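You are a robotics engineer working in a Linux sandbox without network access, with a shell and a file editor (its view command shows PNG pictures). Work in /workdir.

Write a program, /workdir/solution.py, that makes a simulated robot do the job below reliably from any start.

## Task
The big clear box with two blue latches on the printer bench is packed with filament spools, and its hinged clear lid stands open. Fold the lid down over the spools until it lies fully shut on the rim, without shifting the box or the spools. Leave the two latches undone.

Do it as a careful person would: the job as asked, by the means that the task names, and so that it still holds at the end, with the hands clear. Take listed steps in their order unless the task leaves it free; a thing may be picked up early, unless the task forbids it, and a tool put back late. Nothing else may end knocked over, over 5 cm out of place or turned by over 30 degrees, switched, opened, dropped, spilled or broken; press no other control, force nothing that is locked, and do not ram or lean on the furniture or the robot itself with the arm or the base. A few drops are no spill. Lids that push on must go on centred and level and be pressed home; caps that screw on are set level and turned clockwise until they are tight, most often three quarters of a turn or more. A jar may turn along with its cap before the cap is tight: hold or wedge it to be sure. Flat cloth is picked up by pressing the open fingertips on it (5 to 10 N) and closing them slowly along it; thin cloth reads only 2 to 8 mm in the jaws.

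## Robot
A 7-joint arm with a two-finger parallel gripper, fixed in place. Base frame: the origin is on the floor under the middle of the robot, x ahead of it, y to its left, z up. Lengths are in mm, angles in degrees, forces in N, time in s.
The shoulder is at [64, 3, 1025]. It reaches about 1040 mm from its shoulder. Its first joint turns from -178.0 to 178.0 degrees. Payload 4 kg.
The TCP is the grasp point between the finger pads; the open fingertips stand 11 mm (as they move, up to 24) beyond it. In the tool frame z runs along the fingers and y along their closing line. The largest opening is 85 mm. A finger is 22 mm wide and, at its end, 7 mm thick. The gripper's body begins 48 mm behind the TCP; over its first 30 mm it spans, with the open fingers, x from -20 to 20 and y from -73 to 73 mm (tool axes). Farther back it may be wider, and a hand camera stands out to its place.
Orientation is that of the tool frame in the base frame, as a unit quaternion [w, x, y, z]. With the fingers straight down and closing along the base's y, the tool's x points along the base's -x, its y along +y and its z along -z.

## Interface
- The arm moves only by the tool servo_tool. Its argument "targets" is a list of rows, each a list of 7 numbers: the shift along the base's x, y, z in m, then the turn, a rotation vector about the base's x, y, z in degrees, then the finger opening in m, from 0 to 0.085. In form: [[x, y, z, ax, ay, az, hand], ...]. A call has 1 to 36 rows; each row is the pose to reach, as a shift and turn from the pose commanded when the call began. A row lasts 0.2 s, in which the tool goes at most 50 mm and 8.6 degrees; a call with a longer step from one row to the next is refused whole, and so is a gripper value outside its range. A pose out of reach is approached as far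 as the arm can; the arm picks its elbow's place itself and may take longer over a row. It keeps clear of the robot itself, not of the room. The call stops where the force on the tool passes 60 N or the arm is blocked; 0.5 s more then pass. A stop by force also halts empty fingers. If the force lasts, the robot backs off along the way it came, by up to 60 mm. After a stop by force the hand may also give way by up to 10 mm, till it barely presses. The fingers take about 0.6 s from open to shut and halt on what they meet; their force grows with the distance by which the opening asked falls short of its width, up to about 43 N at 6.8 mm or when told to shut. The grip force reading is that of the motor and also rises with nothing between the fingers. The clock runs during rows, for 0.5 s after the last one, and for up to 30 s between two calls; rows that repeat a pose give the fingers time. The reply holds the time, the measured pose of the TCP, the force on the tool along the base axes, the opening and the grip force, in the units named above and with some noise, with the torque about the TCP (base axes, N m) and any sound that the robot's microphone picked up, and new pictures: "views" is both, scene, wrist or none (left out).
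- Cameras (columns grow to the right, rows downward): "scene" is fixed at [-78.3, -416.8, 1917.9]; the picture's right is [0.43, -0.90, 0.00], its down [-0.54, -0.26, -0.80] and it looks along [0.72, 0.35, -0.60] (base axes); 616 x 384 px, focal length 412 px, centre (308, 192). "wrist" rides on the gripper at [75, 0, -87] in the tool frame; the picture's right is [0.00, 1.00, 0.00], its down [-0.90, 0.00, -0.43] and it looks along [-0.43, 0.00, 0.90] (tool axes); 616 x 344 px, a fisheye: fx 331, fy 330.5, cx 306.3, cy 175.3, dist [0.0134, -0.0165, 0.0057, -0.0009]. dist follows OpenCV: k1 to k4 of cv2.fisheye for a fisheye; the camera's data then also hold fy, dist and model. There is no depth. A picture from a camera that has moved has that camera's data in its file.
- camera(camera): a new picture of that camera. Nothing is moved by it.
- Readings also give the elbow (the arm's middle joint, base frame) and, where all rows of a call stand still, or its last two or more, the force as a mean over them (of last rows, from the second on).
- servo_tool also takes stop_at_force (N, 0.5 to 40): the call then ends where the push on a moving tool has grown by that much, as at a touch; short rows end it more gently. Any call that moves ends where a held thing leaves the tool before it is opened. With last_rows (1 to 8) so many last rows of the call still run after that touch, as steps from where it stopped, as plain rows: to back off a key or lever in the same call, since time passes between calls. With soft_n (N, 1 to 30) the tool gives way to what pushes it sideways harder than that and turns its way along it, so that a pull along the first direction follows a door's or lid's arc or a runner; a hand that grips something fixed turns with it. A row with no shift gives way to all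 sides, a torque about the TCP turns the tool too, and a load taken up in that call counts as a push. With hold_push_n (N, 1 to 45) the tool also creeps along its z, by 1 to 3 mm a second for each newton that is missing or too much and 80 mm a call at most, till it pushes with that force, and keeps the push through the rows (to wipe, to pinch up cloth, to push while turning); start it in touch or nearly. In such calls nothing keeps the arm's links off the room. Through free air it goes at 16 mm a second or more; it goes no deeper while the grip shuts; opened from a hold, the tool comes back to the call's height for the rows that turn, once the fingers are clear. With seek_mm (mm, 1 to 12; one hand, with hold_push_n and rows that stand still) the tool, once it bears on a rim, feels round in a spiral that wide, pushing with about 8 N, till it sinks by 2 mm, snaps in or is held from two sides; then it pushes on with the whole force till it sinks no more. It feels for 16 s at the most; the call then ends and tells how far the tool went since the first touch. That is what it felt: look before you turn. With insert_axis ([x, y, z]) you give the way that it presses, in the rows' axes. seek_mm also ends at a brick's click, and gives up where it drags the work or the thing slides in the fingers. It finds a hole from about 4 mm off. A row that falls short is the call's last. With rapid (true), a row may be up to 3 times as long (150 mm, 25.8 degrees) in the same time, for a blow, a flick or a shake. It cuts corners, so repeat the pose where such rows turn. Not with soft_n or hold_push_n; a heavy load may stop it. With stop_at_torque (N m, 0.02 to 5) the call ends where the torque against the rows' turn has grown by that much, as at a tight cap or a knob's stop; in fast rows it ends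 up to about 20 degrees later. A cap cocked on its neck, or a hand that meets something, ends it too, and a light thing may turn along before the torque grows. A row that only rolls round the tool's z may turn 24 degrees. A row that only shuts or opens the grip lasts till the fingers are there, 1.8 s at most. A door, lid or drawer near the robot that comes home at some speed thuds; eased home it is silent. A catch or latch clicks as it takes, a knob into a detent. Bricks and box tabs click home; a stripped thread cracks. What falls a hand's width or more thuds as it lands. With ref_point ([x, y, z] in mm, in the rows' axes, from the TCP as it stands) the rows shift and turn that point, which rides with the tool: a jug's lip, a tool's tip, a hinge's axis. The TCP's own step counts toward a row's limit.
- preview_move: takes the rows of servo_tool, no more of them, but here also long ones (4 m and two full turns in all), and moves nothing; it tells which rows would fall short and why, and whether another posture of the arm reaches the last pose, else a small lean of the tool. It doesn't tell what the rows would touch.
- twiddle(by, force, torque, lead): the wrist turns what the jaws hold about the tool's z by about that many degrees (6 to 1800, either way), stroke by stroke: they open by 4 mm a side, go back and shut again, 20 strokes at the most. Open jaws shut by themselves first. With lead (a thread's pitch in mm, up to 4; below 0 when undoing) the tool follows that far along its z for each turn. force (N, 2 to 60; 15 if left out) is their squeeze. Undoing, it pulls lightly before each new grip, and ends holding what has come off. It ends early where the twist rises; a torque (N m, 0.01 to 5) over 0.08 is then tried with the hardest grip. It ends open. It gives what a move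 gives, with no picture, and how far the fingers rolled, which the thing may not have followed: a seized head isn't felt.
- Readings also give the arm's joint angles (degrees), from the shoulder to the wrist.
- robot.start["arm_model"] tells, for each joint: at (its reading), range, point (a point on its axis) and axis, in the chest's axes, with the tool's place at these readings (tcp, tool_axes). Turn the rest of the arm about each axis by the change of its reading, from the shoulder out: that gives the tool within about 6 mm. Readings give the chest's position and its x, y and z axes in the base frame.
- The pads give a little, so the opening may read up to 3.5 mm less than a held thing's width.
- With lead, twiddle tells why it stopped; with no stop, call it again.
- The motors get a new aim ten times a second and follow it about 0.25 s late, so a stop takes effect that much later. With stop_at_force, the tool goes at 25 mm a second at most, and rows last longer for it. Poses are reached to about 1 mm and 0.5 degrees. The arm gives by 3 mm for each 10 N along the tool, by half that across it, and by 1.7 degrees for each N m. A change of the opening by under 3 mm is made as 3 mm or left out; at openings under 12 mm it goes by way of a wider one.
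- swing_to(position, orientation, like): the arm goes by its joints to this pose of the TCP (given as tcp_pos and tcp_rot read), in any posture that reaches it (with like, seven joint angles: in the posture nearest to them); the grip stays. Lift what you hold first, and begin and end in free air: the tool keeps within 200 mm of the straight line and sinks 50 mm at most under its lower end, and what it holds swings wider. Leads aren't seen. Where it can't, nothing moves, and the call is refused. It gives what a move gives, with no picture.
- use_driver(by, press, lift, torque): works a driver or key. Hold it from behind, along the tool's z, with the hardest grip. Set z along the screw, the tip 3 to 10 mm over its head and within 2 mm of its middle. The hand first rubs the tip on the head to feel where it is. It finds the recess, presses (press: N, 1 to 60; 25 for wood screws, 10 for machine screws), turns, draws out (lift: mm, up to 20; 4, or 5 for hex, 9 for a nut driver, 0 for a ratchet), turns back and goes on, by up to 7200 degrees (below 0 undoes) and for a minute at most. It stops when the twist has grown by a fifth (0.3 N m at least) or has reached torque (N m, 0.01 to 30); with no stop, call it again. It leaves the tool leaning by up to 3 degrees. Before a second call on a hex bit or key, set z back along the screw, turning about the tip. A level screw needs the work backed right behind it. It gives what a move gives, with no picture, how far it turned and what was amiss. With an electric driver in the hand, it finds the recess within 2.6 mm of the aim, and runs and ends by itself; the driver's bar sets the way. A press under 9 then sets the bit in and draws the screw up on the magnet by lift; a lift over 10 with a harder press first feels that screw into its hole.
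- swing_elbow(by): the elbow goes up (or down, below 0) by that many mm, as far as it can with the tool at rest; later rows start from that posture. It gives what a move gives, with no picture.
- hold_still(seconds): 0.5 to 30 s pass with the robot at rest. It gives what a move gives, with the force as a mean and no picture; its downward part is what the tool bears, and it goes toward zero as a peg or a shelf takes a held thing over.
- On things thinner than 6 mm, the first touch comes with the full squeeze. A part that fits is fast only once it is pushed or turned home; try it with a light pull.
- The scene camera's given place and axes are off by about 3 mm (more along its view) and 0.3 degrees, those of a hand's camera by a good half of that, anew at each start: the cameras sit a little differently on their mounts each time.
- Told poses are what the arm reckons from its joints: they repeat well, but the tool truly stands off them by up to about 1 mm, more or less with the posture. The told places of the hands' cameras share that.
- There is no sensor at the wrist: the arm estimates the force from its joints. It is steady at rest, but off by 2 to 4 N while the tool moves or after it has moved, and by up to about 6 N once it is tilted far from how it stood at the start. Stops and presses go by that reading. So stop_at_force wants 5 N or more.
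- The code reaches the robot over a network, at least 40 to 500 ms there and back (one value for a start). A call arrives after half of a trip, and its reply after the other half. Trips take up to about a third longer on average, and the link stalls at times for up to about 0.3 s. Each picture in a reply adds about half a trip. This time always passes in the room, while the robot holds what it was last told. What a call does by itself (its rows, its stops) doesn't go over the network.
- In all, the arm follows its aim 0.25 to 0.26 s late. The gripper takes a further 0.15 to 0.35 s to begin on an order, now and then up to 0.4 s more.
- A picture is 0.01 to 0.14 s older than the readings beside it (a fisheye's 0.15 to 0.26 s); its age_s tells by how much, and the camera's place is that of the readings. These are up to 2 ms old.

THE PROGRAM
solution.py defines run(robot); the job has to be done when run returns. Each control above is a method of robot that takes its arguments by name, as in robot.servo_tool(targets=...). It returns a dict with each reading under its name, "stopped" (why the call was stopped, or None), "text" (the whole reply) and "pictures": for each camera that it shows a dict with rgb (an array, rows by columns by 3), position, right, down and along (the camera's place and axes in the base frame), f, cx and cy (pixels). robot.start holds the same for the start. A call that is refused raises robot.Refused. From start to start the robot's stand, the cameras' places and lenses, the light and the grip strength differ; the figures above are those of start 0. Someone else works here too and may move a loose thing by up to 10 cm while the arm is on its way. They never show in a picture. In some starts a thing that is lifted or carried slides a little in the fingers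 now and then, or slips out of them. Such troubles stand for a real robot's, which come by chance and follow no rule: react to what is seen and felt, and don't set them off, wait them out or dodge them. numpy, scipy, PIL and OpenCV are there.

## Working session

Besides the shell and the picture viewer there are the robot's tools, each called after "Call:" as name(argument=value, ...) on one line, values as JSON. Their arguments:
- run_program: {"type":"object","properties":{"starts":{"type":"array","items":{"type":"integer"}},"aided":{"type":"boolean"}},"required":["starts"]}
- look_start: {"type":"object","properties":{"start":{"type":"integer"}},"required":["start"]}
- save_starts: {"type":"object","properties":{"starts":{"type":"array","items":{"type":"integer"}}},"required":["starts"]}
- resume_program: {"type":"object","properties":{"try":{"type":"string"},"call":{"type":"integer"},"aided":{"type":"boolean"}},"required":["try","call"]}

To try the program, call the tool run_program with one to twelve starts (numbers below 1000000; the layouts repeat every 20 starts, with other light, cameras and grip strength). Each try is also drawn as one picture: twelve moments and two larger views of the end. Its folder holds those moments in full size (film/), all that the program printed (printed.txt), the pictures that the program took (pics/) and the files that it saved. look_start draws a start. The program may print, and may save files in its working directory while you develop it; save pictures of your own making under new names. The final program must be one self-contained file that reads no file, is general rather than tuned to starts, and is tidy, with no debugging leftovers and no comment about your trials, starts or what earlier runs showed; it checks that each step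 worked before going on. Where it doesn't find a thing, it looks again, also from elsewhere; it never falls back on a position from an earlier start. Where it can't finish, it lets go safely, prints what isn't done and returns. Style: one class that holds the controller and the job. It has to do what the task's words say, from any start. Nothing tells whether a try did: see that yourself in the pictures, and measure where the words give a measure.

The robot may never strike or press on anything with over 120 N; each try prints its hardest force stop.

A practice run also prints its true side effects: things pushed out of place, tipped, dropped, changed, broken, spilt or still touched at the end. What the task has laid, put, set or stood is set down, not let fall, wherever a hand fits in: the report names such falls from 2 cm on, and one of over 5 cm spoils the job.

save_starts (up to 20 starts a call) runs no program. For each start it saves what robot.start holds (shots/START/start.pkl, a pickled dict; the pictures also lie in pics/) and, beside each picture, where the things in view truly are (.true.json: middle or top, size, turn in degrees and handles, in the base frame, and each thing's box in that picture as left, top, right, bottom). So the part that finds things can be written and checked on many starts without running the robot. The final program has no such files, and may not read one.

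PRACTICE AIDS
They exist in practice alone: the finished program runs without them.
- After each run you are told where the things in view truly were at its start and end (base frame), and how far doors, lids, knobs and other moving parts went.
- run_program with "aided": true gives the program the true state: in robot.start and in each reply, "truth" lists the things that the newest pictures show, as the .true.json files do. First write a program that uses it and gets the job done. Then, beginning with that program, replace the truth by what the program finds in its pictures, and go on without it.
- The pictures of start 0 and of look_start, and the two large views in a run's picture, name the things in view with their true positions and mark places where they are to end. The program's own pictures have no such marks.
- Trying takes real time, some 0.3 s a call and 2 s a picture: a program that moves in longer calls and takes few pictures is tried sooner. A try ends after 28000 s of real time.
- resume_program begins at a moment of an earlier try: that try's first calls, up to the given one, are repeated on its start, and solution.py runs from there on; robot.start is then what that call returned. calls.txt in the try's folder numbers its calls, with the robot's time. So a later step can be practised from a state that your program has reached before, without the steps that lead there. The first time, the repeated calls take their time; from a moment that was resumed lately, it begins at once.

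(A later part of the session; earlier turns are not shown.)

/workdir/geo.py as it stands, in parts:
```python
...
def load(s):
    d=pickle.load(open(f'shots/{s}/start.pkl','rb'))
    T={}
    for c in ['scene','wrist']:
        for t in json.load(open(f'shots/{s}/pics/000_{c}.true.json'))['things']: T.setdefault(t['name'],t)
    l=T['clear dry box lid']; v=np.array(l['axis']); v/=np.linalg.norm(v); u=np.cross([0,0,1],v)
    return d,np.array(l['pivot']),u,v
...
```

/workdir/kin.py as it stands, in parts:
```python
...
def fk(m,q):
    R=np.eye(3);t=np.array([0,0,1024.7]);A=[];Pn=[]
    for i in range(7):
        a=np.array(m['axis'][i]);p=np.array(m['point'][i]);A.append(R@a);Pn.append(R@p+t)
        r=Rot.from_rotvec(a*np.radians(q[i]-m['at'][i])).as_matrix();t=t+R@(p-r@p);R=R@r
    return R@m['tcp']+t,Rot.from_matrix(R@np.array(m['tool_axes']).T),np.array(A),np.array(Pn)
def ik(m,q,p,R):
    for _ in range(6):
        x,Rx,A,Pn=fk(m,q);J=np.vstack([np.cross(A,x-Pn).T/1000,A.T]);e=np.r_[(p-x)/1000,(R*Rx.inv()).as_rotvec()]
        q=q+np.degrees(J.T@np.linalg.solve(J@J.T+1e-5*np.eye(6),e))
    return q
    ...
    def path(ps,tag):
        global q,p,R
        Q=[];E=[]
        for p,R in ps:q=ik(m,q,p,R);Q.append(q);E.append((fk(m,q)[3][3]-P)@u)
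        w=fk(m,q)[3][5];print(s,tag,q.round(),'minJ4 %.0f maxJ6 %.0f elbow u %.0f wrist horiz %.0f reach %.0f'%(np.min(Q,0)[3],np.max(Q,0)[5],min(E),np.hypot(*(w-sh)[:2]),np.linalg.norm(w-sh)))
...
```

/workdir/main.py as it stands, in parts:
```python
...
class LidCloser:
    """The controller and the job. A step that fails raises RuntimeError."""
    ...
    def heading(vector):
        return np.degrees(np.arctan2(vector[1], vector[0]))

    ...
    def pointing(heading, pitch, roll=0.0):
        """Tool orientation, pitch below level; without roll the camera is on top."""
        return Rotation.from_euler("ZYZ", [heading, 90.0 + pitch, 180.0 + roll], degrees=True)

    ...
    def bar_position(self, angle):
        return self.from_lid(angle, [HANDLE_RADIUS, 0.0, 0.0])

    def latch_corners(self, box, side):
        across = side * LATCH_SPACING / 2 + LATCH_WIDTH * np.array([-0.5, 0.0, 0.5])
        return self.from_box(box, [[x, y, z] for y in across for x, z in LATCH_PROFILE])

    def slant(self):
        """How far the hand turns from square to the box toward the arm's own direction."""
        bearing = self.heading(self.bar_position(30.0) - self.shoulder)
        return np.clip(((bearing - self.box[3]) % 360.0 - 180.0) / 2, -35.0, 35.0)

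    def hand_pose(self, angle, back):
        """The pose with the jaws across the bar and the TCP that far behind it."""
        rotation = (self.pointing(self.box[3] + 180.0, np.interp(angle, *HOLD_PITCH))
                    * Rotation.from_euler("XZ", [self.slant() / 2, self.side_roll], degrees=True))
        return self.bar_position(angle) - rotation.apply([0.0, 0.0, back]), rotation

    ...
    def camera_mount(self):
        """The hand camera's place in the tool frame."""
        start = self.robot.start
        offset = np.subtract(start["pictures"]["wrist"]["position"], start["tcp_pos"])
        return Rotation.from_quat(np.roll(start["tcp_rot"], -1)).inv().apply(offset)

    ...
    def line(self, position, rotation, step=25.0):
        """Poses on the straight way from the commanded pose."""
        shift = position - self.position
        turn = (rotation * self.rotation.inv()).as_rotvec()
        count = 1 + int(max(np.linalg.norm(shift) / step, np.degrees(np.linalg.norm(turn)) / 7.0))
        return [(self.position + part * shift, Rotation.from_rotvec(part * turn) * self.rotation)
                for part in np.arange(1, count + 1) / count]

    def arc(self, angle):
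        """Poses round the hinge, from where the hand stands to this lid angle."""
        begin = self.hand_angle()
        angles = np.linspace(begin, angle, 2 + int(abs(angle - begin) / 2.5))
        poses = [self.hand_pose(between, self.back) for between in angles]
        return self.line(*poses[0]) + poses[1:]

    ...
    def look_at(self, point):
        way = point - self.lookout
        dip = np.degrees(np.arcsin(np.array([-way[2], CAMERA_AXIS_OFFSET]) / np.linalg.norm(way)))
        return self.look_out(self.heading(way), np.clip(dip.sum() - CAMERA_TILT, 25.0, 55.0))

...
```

View /tmp/sc.jpg

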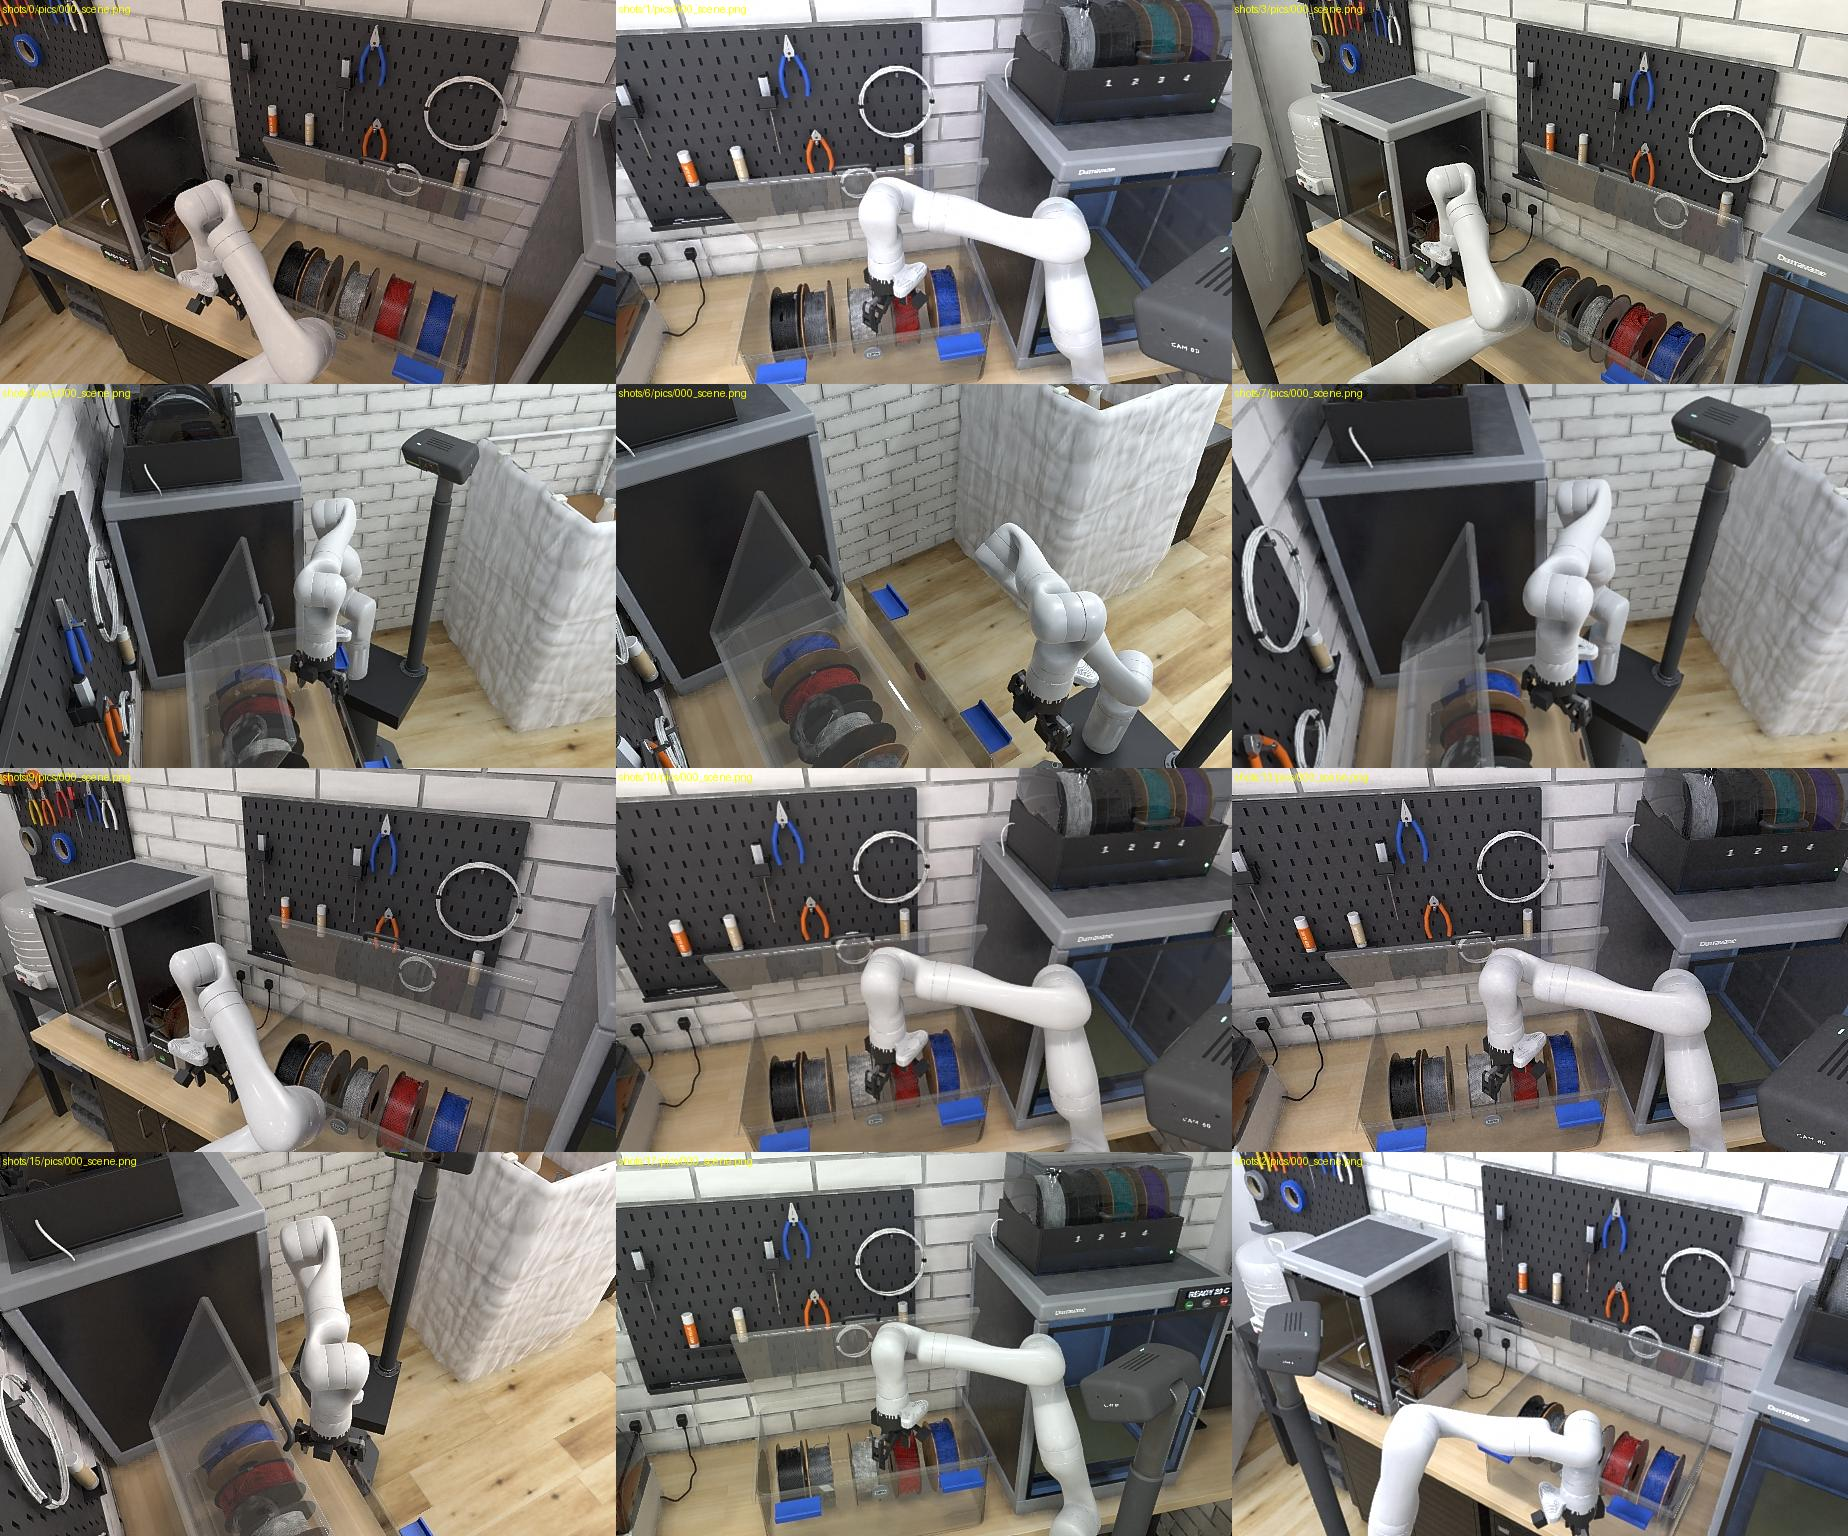

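```bash
cd /workdir && python3 geo.py; python3 - <<'EOF'
import pickle,glob,numpy as np,sys
sys.path.insert(0,'.')
from geo import load
from kin import fk
# elbow in box frame for all logged stand-B runs
import re
for d in sorted(glob.glob('runs/*')):
    s=int(re.search(r'start(\d+)',d).group(1))%20
    try: log=pickle.load(open(d+'/log.pkl','rb'))
    except: continue
    _,P,u,v=load(s)
    if abs(P[0]-730)>5: continue
    E=np.array([r['elbow'] for t,r in log if 'elbow' in r]);U=(E-P)@u;V=(E-P)@v;i=U.argmin()
    print(d,'elbow u min %.0f at v %.0f'%(U[i],V[i]),log[i][0],'u max %.0f'%U.max())
EOF
```

```text
big printer top front-left (array([ 326.8, -359.6, 1514.1]), [7.4, 10.7, 10.3, 5.7, 7.8])
left printer top front-right (array([ 213.9,  798.7, 1344.9]), [1.2, 7.5, 25.4, 21.8, 34.3])
0 shoulder [ 754.  235. 1025.] elbow [ 558.2   -8.1 1304.1] tcp [ 445.2  252.8 1129.2]
1 shoulder [ 522.5519113  -419.31432124 1025.        ] elbow [ 410.75832919 -340.04765107 1420.9       ] tcp [ 301.58104218  -45.74980874 1129.7       ]
2 shoulder [ 772.86771184  239.70919882 1025.        ] elbow [ 692.1868281   145.02760082 1426.1       ] tcp [ 543.05800795 -130.95617588 1129.3       ]
foot L ('r', np.float64(359.3756391298665), 'ang', np.float64(59.83192904895543), 'v', np.float64(39.4), [2.5, 1.9, 6.3, 1.6, 1.9, 0.4])
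foot R ('r', np.float64(359.2111496042404), 'ang', np.float64(59.90889496780543), 'v', np.float64(-41.2), [2.2, 1.7, 6.5, 1.6, 2.7, 1.3])
bar mid ('r', np.float64(382.5029411651628), 'ang', np.float64(59.71445077350895), 'v', np.float64(-1.8), [1.1, 1.7, 5.4, 1.4, 3.7, 0.9])
runs/004_start7 elbow u min 411 at v -340 start u max 647
runs/005_start7 elbow u min 504 at v -367 deep2 u max 608
runs/006_start1 elbow u min 411 at v -340 start u max 614
runs/006_start15 elbow u min 411 at v -340 start u max 612
runs/007_start17 elbow u min 411 at v -340 start u max 609
runs/007_start4 elbow u min 411 at v -340 start u max 616
runs/008_start1 elbow u min 411 at v -340 start u max 614
runs/009_start1 elbow u min 411 at v -340 start u max 612
runs/010_start1 elbow u min 411 at v -340 start u max 611
runs/011_start1 elbow u min 411 at v -340 start u max 612
runs/013_start1210 elbow u min 411 at v -340 start u max 659
```

```bash
cd /workdir && cat > plan2.py <<'EOF'
import numpy as np,types,main
from scipy.optimize import minimize
from scipy.spatial.transform import Rotation as Rot
from geo import load
from kin import fk,ik
def nearest(m,like,p,R):
    q=np.array(like,float)
    for _ in range(60):
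        x,Rx,A,Pn=fk(m,q);J=np.vstack([np.cross(A,x-Pn).T/1000,A.T]);e=np.r_[(p-x)/1000,(R*Rx.inv()).as_rotvec()]
        Ji=J.T@np.linalg.inv(J@J.T+1e-4*np.eye(6));q=q+0.5*np.degrees(Ji@e)+0.2*(np.eye(7)-Ji@J)@(like-q)
    return ik(m,q,p,R)
for s in range(3):
    d,P,u,v=load(s);m=d['arm_model'];L=main.LidCloser(types.SimpleNamespace(start=d))
    L.box=np.r_[P,np.degrees(np.arctan2(u[1],u[0]))];L.side_roll=-90*np.sign(L.slant())
    q=np.array(m['at']);p,R,_,_=fk(m,q)
    def lidgap(q):
        x,Rx,A,Pn=fk(m,q)
        pts=x+Rx.apply([[0,50,15],[0,-50,15],[0,73,-50],[0,-73,-50],[105,45,-87],[105,-45,-87],[45,0,-150],[-45,0,-150]])-P
        U,Z=pts@u,pts[:,2];t=np.clip(U*.5+Z*.866,0,385);return np.hypot(U-t*.5,Z-t*.866).min()
    def sw(p1,R1,like,tag):
        global q
        q1=nearest(m,np.array(like,float),p1,R1);Q=[q+(q1-q)*t for t in np.linspace(0,1,25)];X=np.array([fk(m,a)[0] for a in Q])
        w=(X[-1]-X[0]);w/=np.linalg.norm(w)+1e-9;dev=np.linalg.norm(np.cross(X-X[0],w),axis=1).max()
        E=np.array([fk(m,a)[3][3] for a in Q]);q=q1
        print(s,tag,q.round(),'E',E[-1].round(),'min elbow u %.0f'%((E-P)@u).min(),'dev %.0f'%dev,'zmin %.0f'%X[:,2].min(),'lid gap %.0f'%min(map(lidgap,Q)))
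    def servo(ps,tag):
        global q
        Q=[]
        for p1,R1 in ps:q=ik(m,q,p1,R1);Q.append(q)
        E=np.array([fk(m,a)[3][3] for a in Q])
        print(s,tag,'(servo)',q.round(),'E',E[-1].round(),'min elbow u %.0f'%((E-P)@u).min(),'|J7|max %.0f'%np.abs(Q)[:,6].max(),'J6min %.0f'%np.array(Q)[:,5].min());L.position,L.rotation=ps[-1]
    right=L.pointing(L.ahead,0).apply([0,1,0]);servo(L.line(L.position+110*main.UP,Rot.from_rotvec(18*right,degrees=True)*L.rotation),'raise')
    def like(p,R):
        w=p-R.apply([0,0,310])-L.shoulder;return [L.heading(w)+10,-10,0,68,0,80,0]
    for pan,pitch in [(0,48),(55,48),(25,30),(-55,35),(0,48)]:
        R=L.pointing(L.ahead+pan,pitch);p=L.lookout+R.apply([0,0,310]);sw(p,R,like(p,R),'look %d'%pan)
    h=L.box[3]+180+L.slant();R=L.pointing(h,20);eye=L.bar_position(60)-L.pointing(h,54).apply([0,0,180]);p=eye-R.apply(L.camera_mount())
    sw(p,R,like(p,R),'eye')
    p,R=L.hand_pose(57,85);sw(p,R,like(p,R),'entry');L.position,L.rotation=p,R;L.back=85
    servo(L.arc(60),'arc60');L.back=12;servo(L.line(*L.hand_pose(60,12)),'in');servo(L.arc(0),'down');L.back=85;servo(L.line(*L.hand_pose(0,85)),'out');servo(L.arc(40),'up')
    R=L.pointing(L.ahead,48);p=L.lookout+R.apply([0,0,310]);sw(p,R,like(p,R),'home')
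EOF
python3 plan2.py
```

```text
0 raise (servo) [121. -41.  38.  84.  49. 118. 118.] E [ 205. -229. 1347.] min elbow u 571 |J7|max 118 J6min 115
0 look 0 [  9. -16.   2.  68.   3.  86.  -3.] E [ -55.  -23. 1429.] min elbow u 613 dev 71 zmin 1239 lid gap 219
0 look 55 [ 31. -17.  12.  68. -22.  94.  31.] E [ -43.  -68. 1427.] min elbow u 861 dev 15 zmin 1387 lid gap 218
0 look 25 [ 21. -17.   8.  68. -12.  70.  13.] E [ -50.  -47. 1428.] min elbow u 861 dev 10 zmin 1394 lid gap 164
0 look -55 [-13. -16.  -7.  67.  35.  86. -35.] E [ -56.   22. 1429.] min elbow u 868 dev 47 zmin 1433 lid gap 163
0 look 0 [  9. -16.   2.  68.   3.  86.  -3.] E [ -55.  -23. 1429.] min elbow u 873 dev 20 zmin 1394 lid gap 216
0 eye [-29.   1.   4.  58. -21.  53.  19.] E [  67.  -10. 1445.] min elbow u 751 dev 46 zmin 1394 lid gap 38
0 entry [-39.  -1.   5.  61. -37.  64. -52.] E [ 5.300e+01 -1.000e+00  1.445e+03] min elbow u 751 dev 4 zmin 1478 lid gap 41
0 arc60 (servo) [-38.   2.   4.  56. -34.  65. -55.] E [  68.  -13. 1445.] min elbow u 750 |J7|max 55 J6min 64
0 in (servo) [-34.   8.   2.  55. -30.  57. -57.] E [ 105.  -37. 1442.] min elbow u 713 |J7|max 57 J6min 57
0 down (servo) [-39.  -9.  20. 127. -72.  42.  15.] E [  10.   33. 1441.] min elbow u 713 |J7|max 57 J6min 42
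0 out (servo) [-44. -17.  24. 125. -58.  52.   5.] E [ -32.   81. 1427.] min elbow u 824 |J7|max 11 J6min 45
0 up (servo) [-46. -12.   9.  85. -48.  62. -33.] E [  -6.   60. 1436.] min elbow u 824 |J7|max 33 J6min 52
0 home [  9. -16.   2.  68.   3.  86.  -3.] E [ -55.  -23. 1429.] min elbow u 824 dev 41 zmin 1377 lid gap 131
1 raise (servo) [-13.   7. -33.  67.   5.  89. 162.] E [ 108.  -18. 1442.] min elbow u 424 |J7|max 162 J6min 89
1 look 0 [ 21. -17.   4.  68.   3.  87.  -1.] E [ -52.  -49. 1427.] min elbow u 479 dev 19 zmin 1240 lid gap 111
1 look 55 [ 44. -18.  13.  68. -21.  95.  31.] E [ -30.  -95. 1425.] min elbow u 522 dev 16 zmin 1388 lid gap 120
1 look 25 [ 34. -18.   9.  68. -12.  71.  14.] E [ -42.  -74. 1426.] min elbow u 522 dev 10 zmin 1394 lid gap 178
1 look -55 [ -2. -17.  -6.  68.  34.  85. -34.] E [ -63.   -2. 1427.] min elbow u 545 dev 47 zmin 1434 lid gap 8
1 look 0 [ 21. -17.   4.  68.   3.  87.  -1.] E [ -52.  -49. 1427.] min elbow u 570 dev 20 zmin 1394 lid gap 8
1 eye [ 35.  -4.   1.  63.  47.  67. -42.] E [  41.  -20. 1445.] min elbow u 525 dev 28 zmin 1394 lid gap 11
1 entry [59.  5. 11. 56. 62. 90. 25.] E [  84.   29. 1444.] min elbow u 520 dev 10 zmin 1477 lid gap 36
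1 arc60 (servo) [57.  6. 12. 53. 60. 88. 29.] E [  88.   33. 1443.] min elbow u 528 |J7|max 29 J6min 88
1 in (servo) [48.  7. 16. 57. 53. 76. 29.] E [  99.   36. 1442.] min elbow u 523 |J7|max 29 J6min 76
1 down (servo) [ 67.  11.   3. 109.  63.  76. -36.] E [  95.   70. 1438.] min elbow u 523 |J7|max 36 J6min 76
1 out (servo) [ 74.   9.  -1. 103.  59.  88. -34.] E [  84.   64. 1440.] min elbow u 551 |J7|max 35 J6min 80
1 up (servo) [68.  3.  4. 72. 68. 97.  6.] E [  74.   22. 1445.] min elbow u 530 |J7|max 34 J6min 88
1 home [ 21. -17.   4.  68.   3.  87.  -1.] E [ -52.  -49. 1427.] min elbow u 517 dev 59 zmin 1351 lid gap 104
2 raise (servo) [   0.    6.   17.   68.   -3.   89. -165.] E [ 103.   -5. 1443.] min elbow u 705 |J7|max 165 J6min 89
2 look 0 [ -6. -17.   4.  68.   2.  87.  -1.] E [ -60.    7. 1428.] min elbow u 749 dev 9 zmin 1239 lid gap 342
2 look 55 [ 17. -18.  13.  68. -21.  95.  31.] E [ -61.  -42. 1425.] min elbow u 856 dev 16 zmin 1388 lid gap 298
2 look 25 [  6. -17.   9.  68. -12.  71.  14.] E [ -62.  -19. 1427.] min elbow u 875 dev 10 zmin 1394 lid gap 255
2 look -55 [-29. -17.  -6.  68.  34.  85. -34.] E [ -48.   53. 1428.] min elbow u 815 dev 47 zmin 1433 lid gap 255
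2 look 0 [ -6. -17.   4.  68.   2.  87.  -1.] E [ -60.    7. 1428.] min elbow u 815 dev 20 zmin 1394 lid gap 366
2 eye [ 15.   4.   3.  55. -22.  54.  20.] E [  91.    3. 1444.] min elbow u 752 dev 31 zmin 1394 lid gap 41
2 entry [  7.   2.   6.  58. -37.  64. -53.] E [  75.   -3. 1445.] min elbow u 752 dev 4 zmin 1478 lid gap 41
2 arc60 (servo) [  9.   5.   5.  53. -35.  65. -56.] E [  95.   -0. 1444.] min elbow u 751 |J7|max 56 J6min 64
2 in (servo) [ 13.  11.   4.  52. -31.  58. -58.] E [ 138.   12. 1438.] min elbow u 712 |J7|max 58 J6min 58
2 down (servo) [  5.  -6.  17. 125. -74.  42.  15.] E [  21.   -9. 1444.] min elbow u 712 |J7|max 58 J6min 42
2 out (servo) [  0. -14.  21. 123. -60.  51.   6.] E [ -42.   -6. 1433.] min elbow u 826 |J7|max 12 J6min 44
2 up (servo) [ -1. -10.   9.  83. -48.  61. -34.] E [ -11.   -5. 1439.] min elbow u 829 |J7|max 34 J6min 51
2 home [ -6. -17.   4.  68.   2.  87.  -1.] E [ -60.    7. 1428.] min elbow u 829 dev 20 zmin 1379 lid gap 143
```

```bash
cd /workdir && cat > plan3.py <<'EOF'
import numpy as np,types,main,pickle
from scipy.spatial.transform import Rotation as Rot
from geo import load
from kin import fk,ik
HEAD=np.array([-9,158,1555.])
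def seg(a,b,p):
    t=np.clip((p-a)@(b-a)/((b-a)@(b-a)),0,1);return np.linalg.norm(a+t*(b-a)-p)
def mast(m,q):
    Pn=fk(m,q)[3];return min(seg(Pn[3],Pn[5],HEAD),seg(Pn[1],Pn[3],HEAD))
if __name__=='__main__':
  for d in ['runs/011_start1','runs/013_start1210','runs/011_start0','runs/011_start2']:
    log=[(t,r) for t,r in pickle.load(open(d+'/log.pkl','rb')) if ':camera' not in t]
    m=log[0][1]['arm_model'];L=main.LidCloser(types.SimpleNamespace(start=log[0][1]));print(d)
    for (t0,a),(t1,b) in list(zip(log,log[1:]))[:(7 if '1210' in d else 99)]:
        if t1 not in('raise_hand','look_out','find_lid_angle','withdraw'):continue
        q=np.array(a['joint angles']);L.position,L.rotation=fk(m,q)[:2];q1=np.array(b['joint angles']);Q=[]
        for p,R in L.line(*fk(m,q1)[:2]):q=ik(m,q,p,R);Q.append(q)
        print('  %-15s'%t1,'emul',q[[0,1,2,6]].round(),'real',q1[[0,1,2,6]].round(),'mast emul min %.0f real end %.0f'%(min(mast(m,x) for x in Q),mast(m,q1)))
EOF
python3 plan3.py
```

```text
runs/011_start1
  raise_hand      emul [-14.   7. -33. 162.] real [-14.   7. -33. 162.] mast emul min 239 real end 239
  look_out        emul [-32. -18. -17. 110.] real [ -2. -17.  -6.  98.] mast emul min 127 real end 162
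  look_out        emul [-25. -18. -15.  16.] real [ -2. -17.  -6.   7.] mast emul min 136 real end 163
  look_out        emul [ -1. -17.  -6.   8.] real [ -1. -17.  -6.   8.] mast emul min 162 real end 163
  look_out        emul [  8. -17.  -2.  21.] real [  8. -17.  -2.  20.] mast emul min 163 real end 172
  find_lid_angle  emul [-10.   4. -33. -38.] real [ -6.   4. -29. -37.] mast emul min 164 real end 219
  withdraw        emul [  6. -17.  -3.  22.] real [  6. -17.  -3.  22.] mast emul min 162 real end 170
  look_out        emul [ 16. -17.   2.  90.] real [ 17. -17.   2.  90.] mast emul min 174 real end 182
  look_out        emul [ -5. -17.  -7.   9.] real [ -2. -17.  -6.   8.] mast emul min 158 real end 162
  look_out        emul [ -2. -17.  -6.   8.] real [ -2. -17.  -6.   8.] mast emul min 161 real end 162
  look_out        emul [  8. -17.  -2.  21.] real [  8. -17.  -2.  21.] mast emul min 162 real end 173
  find_lid_angle  emul [-27.  -9. -36. -27.] real [-14.  -8. -27. -31.] mast emul min 144 real end 164
  withdraw        emul [ 17. -17.   1.  17.] real [ 21. -17.   3.  16.] mast emul min 154 real end 185
  look_out        emul [ 33. -17.   9.  84.] real [ 32. -17.   9.  84.] mast emul min 189 real end 198
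  look_out        emul [ 10. -17.  -1.   3.] real [ 10. -17.  -1.   3.] mast emul min 174 real end 174
  look_out        emul [ 10. -17.  -1.   4.] real [ 10. -17.  -1.   4.] mast emul min 174 real end 174
  look_out        emul [ 19. -17.   3.  17.] real [ 19. -17.   3.  17.] mast emul min 175 real end 185
  find_lid_angle  emul [ -8.  -3. -36. -38.] real [ -6.  -3. -34. -38.] mast emul min 154 real end 174
  find_lid_angle  emul [ 14.   9. -47.  22.] real [ 13.   9. -50.  22.] mast emul min 176 real end 201
  withdraw        emul [ 13.   9. -49.  22.] real [ 14.   9. -48.  22.] mast emul min 181 real end 199
  withdraw        emul [ -8.  -4. -36. -39.] real [ -6.  -4. -35. -39.] mast emul min 172 real end 173
  withdraw        emul [ 17. -17.   2.  18.] real [ 18. -17.   3.  18.] mast emul min 151 real end 184
runs/013_start1210
  raise_hand      emul [-13.   8. -33. 161.] real [-13.   8. -33. 162.] mast emul min 240 real end 240
  look_out        emul [-32. -19. -17. 110.] real [-32. -19. -17. 110.] mast emul min 126 real end 126
  look_out        emul [-55. -21. -23.  29.] real [-32. -18. -18.  20.] mast emul min 107 real end 126
  look_out        emul [-32. -19. -17.  20.] real [-32. -19. -17.  20.] mast emul min 125 real end 125
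  look_out        emul [-30. -19. -16.  22.] real [-29. -19. -16.  22.] mast emul min 126 real end 128
  find_lid_angle  emul [-39. -18. -28.   9.] real [-35. -18. -27.   7.] mast emul min 113 real end 117
  withdraw        emul [-26. -18. -15.  20.] real [-30. -19. -16.  22.] mast emul min 120 real end 127
runs/011_start0
  raise_hand      emul [121. -41.  38. 118.] real [104. -32.  43. 132.] mast emul min 323 real end 322
  look_out        emul [ 71. -22.  24.  62.] real [ 71. -22.  24.  62.] mast emul min 243 real end 243
  look_out        emul [ 48. -19.  18. -18.] real [ 47. -19.  18. -18.] mast emul min 224 real end 223
  look_out        emul [ 41. -18.  16. -26.] real [ 42. -18.  16. -26.] mast emul min 218 real end 219
  look_out        emul [ 23. -17.   8. -49.] real [ 22. -17.   8. -49.] mast emul min 196 real end 197
  find_lid_angle  emul [ 1. 18. 54. 25.] real [-2. 17. 45. 24.] mast emul min 203 real end 289
  withdraw        emul [ 25. -17.   9. -50.] real [ 20. -16.   7. -49.] mast emul min 200 real end 195
  look_out        emul [ 73. -22.  25.  62.] real [ 72. -22.  25.  62.] mast emul min 181 real end 247
  look_out        emul [ 49. -19.  18. -19.] real [ 48. -19.  18. -18.] mast emul min 225 real end 224
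  look_out        emul [ 42. -18.  16. -26.] real [ 44. -18.  16. -27.] mast emul min 219 real end 220
  look_out        emul [ 24. -16.   9. -49.] real [ 23. -16.   9. -49.] mast emul min 198 real end 199
  find_lid_angle  emul [ 6. 18. 75. 33.] real [102. -20. 104.   1.] mast emul min 206 real end 336
  withdraw        emul [ 20. -16.   7. -48.] real [ 24. -17.   9. -50.] mast emul min 194 real end 200
  look_out        emul [ 75. -23.  25.  61.] real [ 75. -23.  25.  61.] mast emul min 183 real end 247
  look_out        emul [ 52. -19.  19. -19.] real [ 52. -19.  19. -20.] mast emul min 228 real end 228
  look_out        emul [ 46. -19.  18. -28.] real [ 46. -18.  18. -28.] mast emul min 223 real end 223
  look_out        emul [ 26. -17.  10. -50.] real [ 26. -17.  10. -50.] mast emul min 200 real end 202
  find_lid_angle  emul [ 74. -12.  82.   1.] real [ 76. -14.  79.  -2.] mast emul min 208 real end 288
  find_lid_angle  emul [ 78. -30.  55.  85.] real [ 78. -30.  55.  84.] mast emul min 295 real end 385
  withdraw        emul [ 77. -29.  57.  86.] real [ 76. -28.  58.  87.] mast emul min 377 real end 374
  withdraw        emul [ 75. -12.  83.   1.] real [ 75. -13.  82.   1.] mast emul min 276 real end 277
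  withdraw        emul [ 20. -17.   7. -49.] real [ 22. -17.   8. -49.] mast emul min 194 real end 196
runs/011_start2
  raise_hand      emul [   1.    5.   16. -165.] real [   1.    5.   17. -165.] mast emul min 226 real end 226
  look_out        emul [ 14. -18.  12. -99.] real [ 13. -18.  12. -99.] mast emul min 201 real end 202
  look_out        emul [ 36. -20.  20. -18.] real [ 36. -20.  20. -18.] mast emul min 205 real end 233
  look_out        emul [ 62. -24.  25.   9.] real [ 62. -24.  25.   9.] mast emul min 236 real end 263
  look_out        emul [ 42. -21.  21. -11.] real [ 42. -21.  21. -11.] mast emul min 241 real end 240
  look_out        emul [ 68. -25.  25.  14.] real [ 69. -25.  25.  14.] mast emul min 246 real end 267
  find_lid_angle  emul [47. 24. 70. 27.] real [46. 24. 68. 26.] mast emul min 182 real end 249
  withdraw        emul [ 74. -27.  25.  11.] real [ 71. -26.  25.  12.] mast emul min 182 real end 270
  look_out        emul [  0. -17.   7. -94.] real [ -0. -17.   6. -94.] mast emul min 186 real end 185
  look_out        emul [ 22. -18.  15. -12.] real [ 23. -18.  15. -13.] mast emul min 187 real end 215
  look_out        emul [ 48. -22.  23.  17.] real [ 48. -22.  23.  17.] mast emul min 219 real end 248
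  look_out        emul [ 28. -19.  17.  -5.] real [ 28. -19.  17.  -5.] mast emul min 223 real end 223
  look_out        emul [ 55. -23.  24.  22.] real [ 55. -23.  24.  22.] mast emul min 229 real end 255
  find_lid_angle  emul [42. 17. 57. 30.] real [41. 17. 55. 30.] mast emul min 199 real end 228
  withdraw        emul [ 57. -23.  24.  21.] real [ 58. -23.  24.  20.] mast emul min 199 real end 257
  look_out        emul [-12. -17.   2. -89.] real [-13. -17.   1. -88.] mast emul min 170 real end 169
  look_out        emul [  9. -17.  11.  -7.] real [ 11. -17.  11.  -8.] mast emul min 171 real end 200
  look_out        emul [ 35. -20.  19.  23.] real [ 34. -20.  19.  24.] mast emul min 203 real end 230
  look_out        emul [ 15. -18.  13.   1.] real [ 15. -18.  13.   1.] mast emul min 205 real end 205
  look_out        emul [ 40. -20.  21.  30.] real [ 41. -20.  21.  30.] mast emul min 210 real end 239
  find_lid_angle  emul [38.  4. 29. 22.] real [36.  4. 26. 22.] mast emul min 206 real end 207
  find_lid_angle  emul [ 33.   1.  32. -52.] real [ 32.   2.  31. -52.] mast emul min 207 real end 209
  withdraw        emul [ 27.   1.  25. -54.] real [ 26.   2.  24. -54.] mast emul min 209 real end 209
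  withdraw        emul [29.  4. 18. 21.] real [28.  4. 17. 21.] mast emul min 209 real end 210
  withdraw        emul [ 29. -19.  18.  35.] real [ 32. -19.  19.  34.] mast emul min 207 real end 227
```

```bash
cd /workdir && cat > plan4.py <<'EOF'
import numpy as np,types,main,sys
from scipy.spatial.transform import Rotation as Rot
from geo import load
from kin import fk,ik
from plan3 import mast
def nearest(m,like,p,R):
    q=np.array(like,float)
    for _ in range(50):
        x,Rx,A,Pn=fk(m,q);J=np.vstack([np.cross(A,x-Pn).T/1000,A.T]);e=np.r_[(p-x)/1000,(R*Rx.inv()).as_rotvec()]
        Ji=J.T@np.linalg.inv(J@J.T+1e-4*np.eye(6));q=q+0.5*np.degrees(Ji@e)+0.2*(np.eye(7)-Ji@J)@(like-q)
    return ik(m,q,p,R)
class Sim:
    def __init__(S,s):
        d,S.P,S.u,S.v=load(s);S.m=d['arm_model'];S.L=L=main.LidCloser(types.SimpleNamespace(start=d))
        L.box=np.r_[S.P,np.degrees(np.arctan2(S.u[1],S.u[0]))];L.side_roll=-90*np.sign(L.slant());S.q=np.array(S.m['at']);S.rows=[]
    def lidgap(S,q,shift=0):
        x,Rx,A,Pn=fk(S.m,q)
        pts=x+Rx.apply([[11,50,11],[11,-50,11],[-11,50,11],[-11,-50,11],[-20,73,-50],[-20,-73,-50],[105,45,-87],[105,-45,-87],[45,0,-150],[-45,0,-150]])-S.P-shift
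        U,V,Z=pts@S.u,pts@S.v,pts[:,2];t=np.clip(U*.5+Z*.866,0,np.where(np.abs(V)<50,385,360));return np.hypot(np.hypot(U-t*.5,Z-t*.866),np.maximum(np.abs(V)-290,0)).min()
    def rec(S,tag,Q):
        S.q=Q[-1];S.Q=Q;E=np.array([fk(S.m,a)[3][3] for a in Q]);S.L.position,S.L.rotation=fk(S.m,S.q)[:2];Q=np.array(Q)
        S.rows.append((tag,S.q.round().astype(int).tolist(),E[-1].round().astype(int).tolist(),int(((E-S.P)@S.u).min()),int(min(mast(S.m,a) for a in Q)),int(min(map(S.lidgap,Q))),int(np.abs(Q[:,[0,2,4,6]]).max()),int(Q[:,5].min()),int(Q[:,5].max())))
    def sw(S,p,R,like,tag):
        q1=nearest(S.m,np.array(like,float),p,R);S.rec(tag+'*',[S.q+(q1-S.q)*t for t in np.linspace(0,1,20)])
    def servo(S,ps,tag):
        Q=[];q=S.q
        for p,R in ps:q=ik(S.m,q,p,R);Q.append(q)
        S.rec(tag,Q)
    def look(S,h,pitch):
        R=S.L.pointing(h,pitch);return S.L.lookout+R.apply([0,0,310]),R
    def closeups(S):
        L=S.L;ls=[L.latch_corners(L.box,k).mean(0) for k in(-1,1)];ls.sort(key=lambda l:abs(L.heading(l-L.lookout)-L.ahead));L.look_out=lambda h,p:(h,p)
        return [L.look_at(l) for l in ls]
    def eye(S):
        L=S.L;h=L.box[3]+180+L.slant();R=L.pointing(h,20);return L.bar_position(60)-L.pointing(h,54).apply([0,0,180])-R.apply(L.camera_mount()),R
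    def rest(S):
        L=S.L;L.back=85;S.servo(L.arc(60),'arc60');L.back=12;S.servo(L.line(*L.hand_pose(60,12)),'in');S.servo(L.arc(0),'down');L.back=85;S.servo(L.line(*L.hand_pose(0,85)),'out');S.servo(L.arc(40),'up')
    def lift(S):
        L=S.L;right=L.pointing(L.ahead,0).apply([0,1,0]);S.servo(L.line(L.position+110*main.UP,Rot.from_rotvec(18*right,degrees=True)*L.rotation),'raise')
    def show(S):
        for r in S.rows:print('  %-8s %-34s E%-20s u%4d mast%4d lid%4d Jmax%4d J6 %d..%d'%tuple(map(lambda x:x if not isinstance(x,list) else str(x),r)))
if __name__=='__main__':
  for s in range(3):
    for off in (10,25,40,55):
        S=Sim(s);L=S.L;S.lift();like=[L.ahead+off,-17,off*.4,68,0,88,0]
        S.sw(*S.look(L.ahead,48),like,'look0')
        S.sw(*S.look(L.ahead+55,48),like,'look55')
        for c in S.closeups():S.sw(*S.look(*c),like,'close')
        S.servo(L.line(*S.eye()),'eye');S.servo(L.line(*L.hand_pose(57,85)),'entry');S.rest();S.sw(*S.look(L.ahead,48),like,'home')
        print(s,off,'u',min(r[3] for r in S.rows[2:]),'mast',min(r[4] for r in S.rows),'Jmax',max(r[6] for r in S.rows[2:]),'J6min',min(r[7] for r in S.rows))
        if off in(25,40):S.show()
EOF
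python3 plan4.py
```

```text
0 10 u 693 mast 156 Jmax 58 J6min 19
0 25 u 678 mast 172 Jmax 60 J6min 15
  raise    [121, -41, 38, 84, 49, 118, 118]   E[205, -229, 1347]    u 570 mast 321 lid 263 Jmax 126 J6 115..117
  look0*   [21, -17, 8, 68, 9, 87, -7]        E[-49, -49, 1428]     u 613 mast 196 lid 228 Jmax 120 J6 86..117
  look55*  [44, -18, 17, 68, -15, 92, 25]     E[-30, -95, 1425]     u 847 mast 196 lid 228 Jmax  44 J6 86..92
  close*   [16, -16, 6, 68, 15, 95, -17]      E[-52, -38, 1429]     u 847 mast 190 lid 239 Jmax  44 J6 92..95
  close*   [0, -16, -2, 68, 46, 93, -44]      E[-57, -5, 1429]      u 869 mast 172 lid 239 Jmax  46 J6 92..95
  eye      [19, 0, 53, 59, -22, 54, 20]       E[69, -5, 1445]       u 748 mast 177 lid  58 Jmax  52 J6 52..88
  entry    [15, -3, 54, 62, -31, 62, -55]     E[43, -13, 1445]      u 750 mast 209 lid  60 Jmax  55 J6 54..62
  arc60    [14, 1, 58, 57, -37, 66, -54]      E[75, -5, 1445]       u 743 mast 209 lid  82 Jmax  58 J6 62..65
  in       [8, 10, 60, 57, -49, 63, -49]      E[140, 3, 1438]       u 678 mast 220 lid  40 Jmax  59 J6 63..64
  down     [26, -29, 60, 128, -19, 15, -35]   E[-113, -93, 1397]    u 678 mast 211 lid  22 Jmax  60 J6 15..63
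  out      [7, -34, 46, 125, -16, 29, -38]    E[-169, -35, 1376]    u 951 mast 306 lid 296 Jmax  54 J6 19..29
  up       [5, -19, 38, 86, -21, 51, -53]     E[-75, -18, 1423]     u 893 mast 230 lid 144 Jmax  52 J6 29..50
  home*    [21, -17, 8, 68, 9, 87, -7]        E[-49, -49, 1428]     u 867 mast 196 lid 137 Jmax  52 J6 50..86
0 40 u 646 mast 180 Jmax 163 J6min 52
  raise    [121, -41, 38, 84, 49, 118, 118]   E[205, -229, 1347]    u 570 mast 321 lid 263 Jmax 126 J6 115..117
  look0*   [32, -17, 12, 68, 15, 88, -12]     E[-42, -71, 1427]     u 613 mast 208 lid 228 Jmax 120 J6 87..117
  look55*  [56, -20, 20, 68, -9, 91, 20]      E[-14, -119, 1422]    u 831 mast 208 lid 228 Jmax  55 J6 87..91
  close*   [27, -17, 10, 68, 19, 97, -21]     E[-46, -61, 1427]     u 831 mast 203 lid 239 Jmax  55 J6 91..96
  close*   [12, -16, 4, 68, 52, 96, -47]      E[-54, -30, 1429]     u 863 mast 186 lid 239 Jmax  51 J6 96..96
  eye      [45, -1, 78, 60, -21, 54, 20]      E[68, -6, 1446]       u 749 mast 192 lid  58 Jmax  78 J6 52..91
  entry    [35, -7, 67, 62, -22, 60, -59]     E[30, -32, 1443]      u 752 mast 213 lid  60 Jmax  77 J6 54..60
  arc60    [37, 2, 84, 57, -40, 67, -52]      E[82, 3, 1445]        u 735 mast 211 lid  82 Jmax  83 J6 60..66
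  in       [18, 15, 81, 57, -62, 70, -45]     E[172, 25, 1430]      u 646 mast 223 lid  40 Jmax  87 J6 69..70
  down     [73, 11, 148, 128, -76, 60, 21]    E[100, 76, 1437]      u 646 mast 180 lid  22 Jmax 151 J6 58..71
  out      [69, 17, 162, 125, -67, 78, 19]    E[121, 113, 1426]     u 696 mast 181 lid 296 Jmax 161 J6 66..77
  up       [70, 16, 153, 86, -70, 83, -21]    E[118, 108, 1428]     u 691 mast 186 lid 144 Jmax 163 J6 77..87
  home*    [32, -17, 12, 68, 15, 88, -12]     E[-42, -71, 1427]     u 700 mast 186 lid 114 Jmax 153 J6 83..87
0 55 u 738 mast 199 Jmax 109 J6min 14
1 10 u 486 mast 159 Jmax 72 J6min 61
1 25 u 490 mast 157 Jmax 70 J6min 62
  raise    [-13, 7, -33, 67, 5, 89, 162]      E[108, -18, 1442]     u 424 mast 239 lid 121 Jmax 161 J6 88..92
  look0*   [33, -18, 9, 68, 9, 87, -6]        E[-42, -74, 1426]     u 478 mast 179 lid 121 Jmax 161 J6 87..88
  look55*  [57, -19, 17, 69, -15, 93, 25]     E[-11, -119, 1422]    u 490 mast 198 lid 131 Jmax  57 J6 87..92
  close*   [34, -18, 9, 68, 8, 94, -6]        E[-42, -74, 1426]     u 490 mast 198 lid 148 Jmax  57 J6 92..94
  close*   [43, -18, 13, 68, -2, 73, 7]       E[-31, -93, 1425]     u 523 mast 198 lid 148 Jmax  43 J6 73..94
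  eye      [19, -3, -13, 62, 45, 66, -41]     E[36, -14, 1445]      u 531 mast 172 lid  52 Jmax  44 J6 62..70
  entry    [32, 6, -23, 55, 68, 93, 24]       E[99, 17, 1443]       u 509 mast 181 lid  56 Jmax  67 J6 68..92
  arc60    [30, 7, -22, 52, 67, 92, 27]       E[105, 19, 1443]      u 507 mast 185 lid  79 Jmax  67 J6 91..92
  in       [22, 8, -18, 56, 61, 80, 27]       E[115, 16, 1442]      u 497 mast 199 lid  39 Jmax  64 J6 80..87
  down     [40, 13, -30, 108, 67, 83, -39]    E[134, 54, 1436]      u 497 mast 189 lid  20 Jmax  67 J6 80..88
  out      [47, 12, -33, 102, 63, 94, -38]    E[121, 56, 1437]      u 515 mast 199 lid 295 Jmax  65 J6 86..94
  up       [40, 5, -28, 71, 71, 99, 5]        E[88, 16, 1444]       u 516 mast 165 lid 141 Jmax  70 J6 94..101
  home*    [33, -18, 9, 68, 9, 87, -6]        E[-42, -74, 1426]     u 516 mast 157 lid 124 Jmax  70 J6 87..99
1 40 u 461 mast 156 Jmax 69 J6min 64
  raise    [-13, 7, -33, 67, 5, 89, 162]      E[108, -18, 1442]     u 424 mast 239 lid 121 Jmax 161 J6 88..92
  look0*   [44, -18, 13, 68, 14, 88, -10]     E[-30, -95, 1425]     u 478 mast 179 lid 121 Jmax 161 J6 88..88
  look55*  [68, -21, 20, 69, -8, 92, 20]      E[11, -140, 1419]     u 461 mast 208 lid 131 Jmax  68 J6 88..91
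  close*   [44, -18, 13, 68, 13, 95, -11]     E[-29, -95, 1425]     u 461 mast 208 lid 148 Jmax  68 J6 91..95
  close*   [53, -19, 16, 68, 4, 73, 2]        E[-16, -112, 1423]    u 500 mast 208 lid 148 Jmax  53 J6 73..95
  eye      [29, -4, -3, 63, 46, 67, -41]      E[39, -18, 1445]      u 509 mast 179 lid  52 Jmax  49 J6 64..70
  entry    [40, 6, -12, 55, 66, 92, 24]       E[94, 21, 1444]       u 516 mast 180 lid  56 Jmax  65 J6 69..91
  arc60    [38, 6, -11, 52, 64, 90, 27]       E[99, 23, 1443]       u 514 mast 180 lid  79 Jmax  65 J6 90..91
  in       [30, 7, -7, 57, 58, 79, 28]        E[109, 22, 1442]      u 506 mast 194 lid  39 Jmax  62 J6 78..86
  down     [48, 12, -20, 108, 66, 80, -38]    E[120, 59, 1437]      u 506 mast 185 lid  20 Jmax  66 J6 78..87
  out      [55, 11, -23, 102, 61, 92, -37]    E[108, 59, 1439]      u 527 mast 190 lid 295 Jmax  64 J6 84..91
  up       [48, 4, -18, 71, 70, 98, 5]        E[83, 18, 1445]       u 521 mast 161 lid 141 Jmax  69 J6 91..100
  home*    [44, -18, 13, 68, 14, 88, -10]     E[-30, -95, 1425]     u 518 mast 156 lid 123 Jmax  69 J6 88..98
1 55 u 433 mast 155 Jmax 78 J6min 65
2 10 u 705 mast 179 Jmax 72 J6min 39
2 25 u 696 mast 193 Jmax 69 J6min 35
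  raise    [0, 6, 17, 68, -3, 89, -165]       E[103, -5, 1443]      u 704 mast 227 lid 339 Jmax 164 J6 88..91
  look0*   [6, -17, 9, 68, 9, 87, -6]         E[-62, -19, 1427]     u 748 mast 193 lid 329 Jmax 164 J6 87..88
  look55*  [30, -19, 18, 68, -15, 93, 26]     E[-56, -73, 1423]     u 875 mast 193 lid 310 Jmax  29 J6 87..92
  close*   [12, -18, 11, 68, 2, 76, 2]        E[-62, -31, 1426]     u 883 mast 200 lid 288 Jmax  29 J6 76..92
  close*   [35, -20, 19, 68, -19, 96, 32]     E[-52, -86, 1421]     u 883 mast 200 lid 286 Jmax  35 J6 76..95
  eye      [33, 4, 23, 56, -26, 55, 22]       E[89, 12, 1444]       u 746 mast 207 lid  58 Jmax  35 J6 54..92
  entry    [30, 1, 29, 59, -38, 64, -52]      E[75, 1, 1445]        u 747 mast 207 lid  60 Jmax  51 J6 55..64
  arc60    [29, 4, 30, 53, -39, 66, -54]      E[94, 12, 1444]       u 743 mast 208 lid  82 Jmax  53 J6 64..66
  in       [30, 11, 29, 52, -41, 61, -53]     E[135, 36, 1437]      u 696 mast 212 lid  40 Jmax  53 J6 60..64
  down     [38, -9, 46, 126, -69, 35, 12]     E[15, -44, 1441]      u 696 mast 208 lid  22 Jmax  69 J6 35..60
  out      [29, -20, 40, 124, -50, 40, -5]    E[-59, -75, 1421]     u 868 mast 248 lid 296 Jmax  61 J6 35..40
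  up       [23, -12, 25, 84, -40, 57, -39]    E[-13, -38, 1437]     u 854 mast 226 lid 144 Jmax  49 J6 40..56
  home*    [6, -17, 9, 68, 9, 87, -6]         E[-62, -19, 1427]     u 854 mast 193 lid 144 Jmax  40 J6 56..87
2 40 u 686 mast 203 Jmax 63 J6min 23
  raise    [0, 6, 17, 68, -3, 89, -165]       E[103, -5, 1443]      u 704 mast 227 lid 339 Jmax 164 J6 88..91
  look0*   [17, -18, 13, 68, 14, 88, -10]     E[-61, -43, 1425]     u 748 mast 204 lid 325 Jmax 164 J6 87..88
  look55*  [41, -21, 21, 69, -8, 92, 21]      E[-46, -101, 1419]    u 891 mast 207 lid 310 Jmax  41 J6 87..91
  close*   [22, -18, 15, 68, 9, 76, -3]       E[-60, -54, 1425]     u 898 mast 214 lid 287 Jmax  41 J6 76..91
  close*   [47, -22, 22, 69, -13, 94, 26]     E[-39, -115, 1417]    u 898 mast 214 lid 285 Jmax  47 J6 76..94
  eye      [44, 4, 36, 56, -28, 55, 23]       E[88, 18, 1444]       u 743 mast 203 lid  58 Jmax  47 J6 55..91
  entry    [42, 1, 42, 59, -39, 65, -52]      E[75, 4, 1445]        u 744 mast 203 lid  60 Jmax  51 J6 56..64
  arc60    [40, 5, 43, 54, -41, 67, -53]      E[94, 20, 1444]       u 737 mast 205 lid  82 Jmax  52 J6 64..67
  in       [39, 12, 43, 53, -47, 63, -51]     E[135, 52, 1436]      u 686 mast 206 lid  40 Jmax  52 J6 62..65
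  down     [64, -18, 63, 126, -56, 24, 0]     E[13, -114, 1427]     u 686 mast 204 lid  22 Jmax  63 J6 23..62
  out      [41, -24, 46, 124, -40, 34, -14]   E[-62, -117, 1410]    u 909 mast 303 lid 296 Jmax  55 J6 26..34
  up       [33, -13, 32, 84, -36, 55, -42]    E[-13, -55, 1435]     u 866 mast 240 lid 144 Jmax  45 J6 34..54
  home*    [17, -18, 13, 68, 14, 88, -10]     E[-61, -43, 1425]     u 866 mast 207 lid 144 Jmax  41 J6 54..87
2 55 u 672 mast 196 Jmax 74 J6min 15
```

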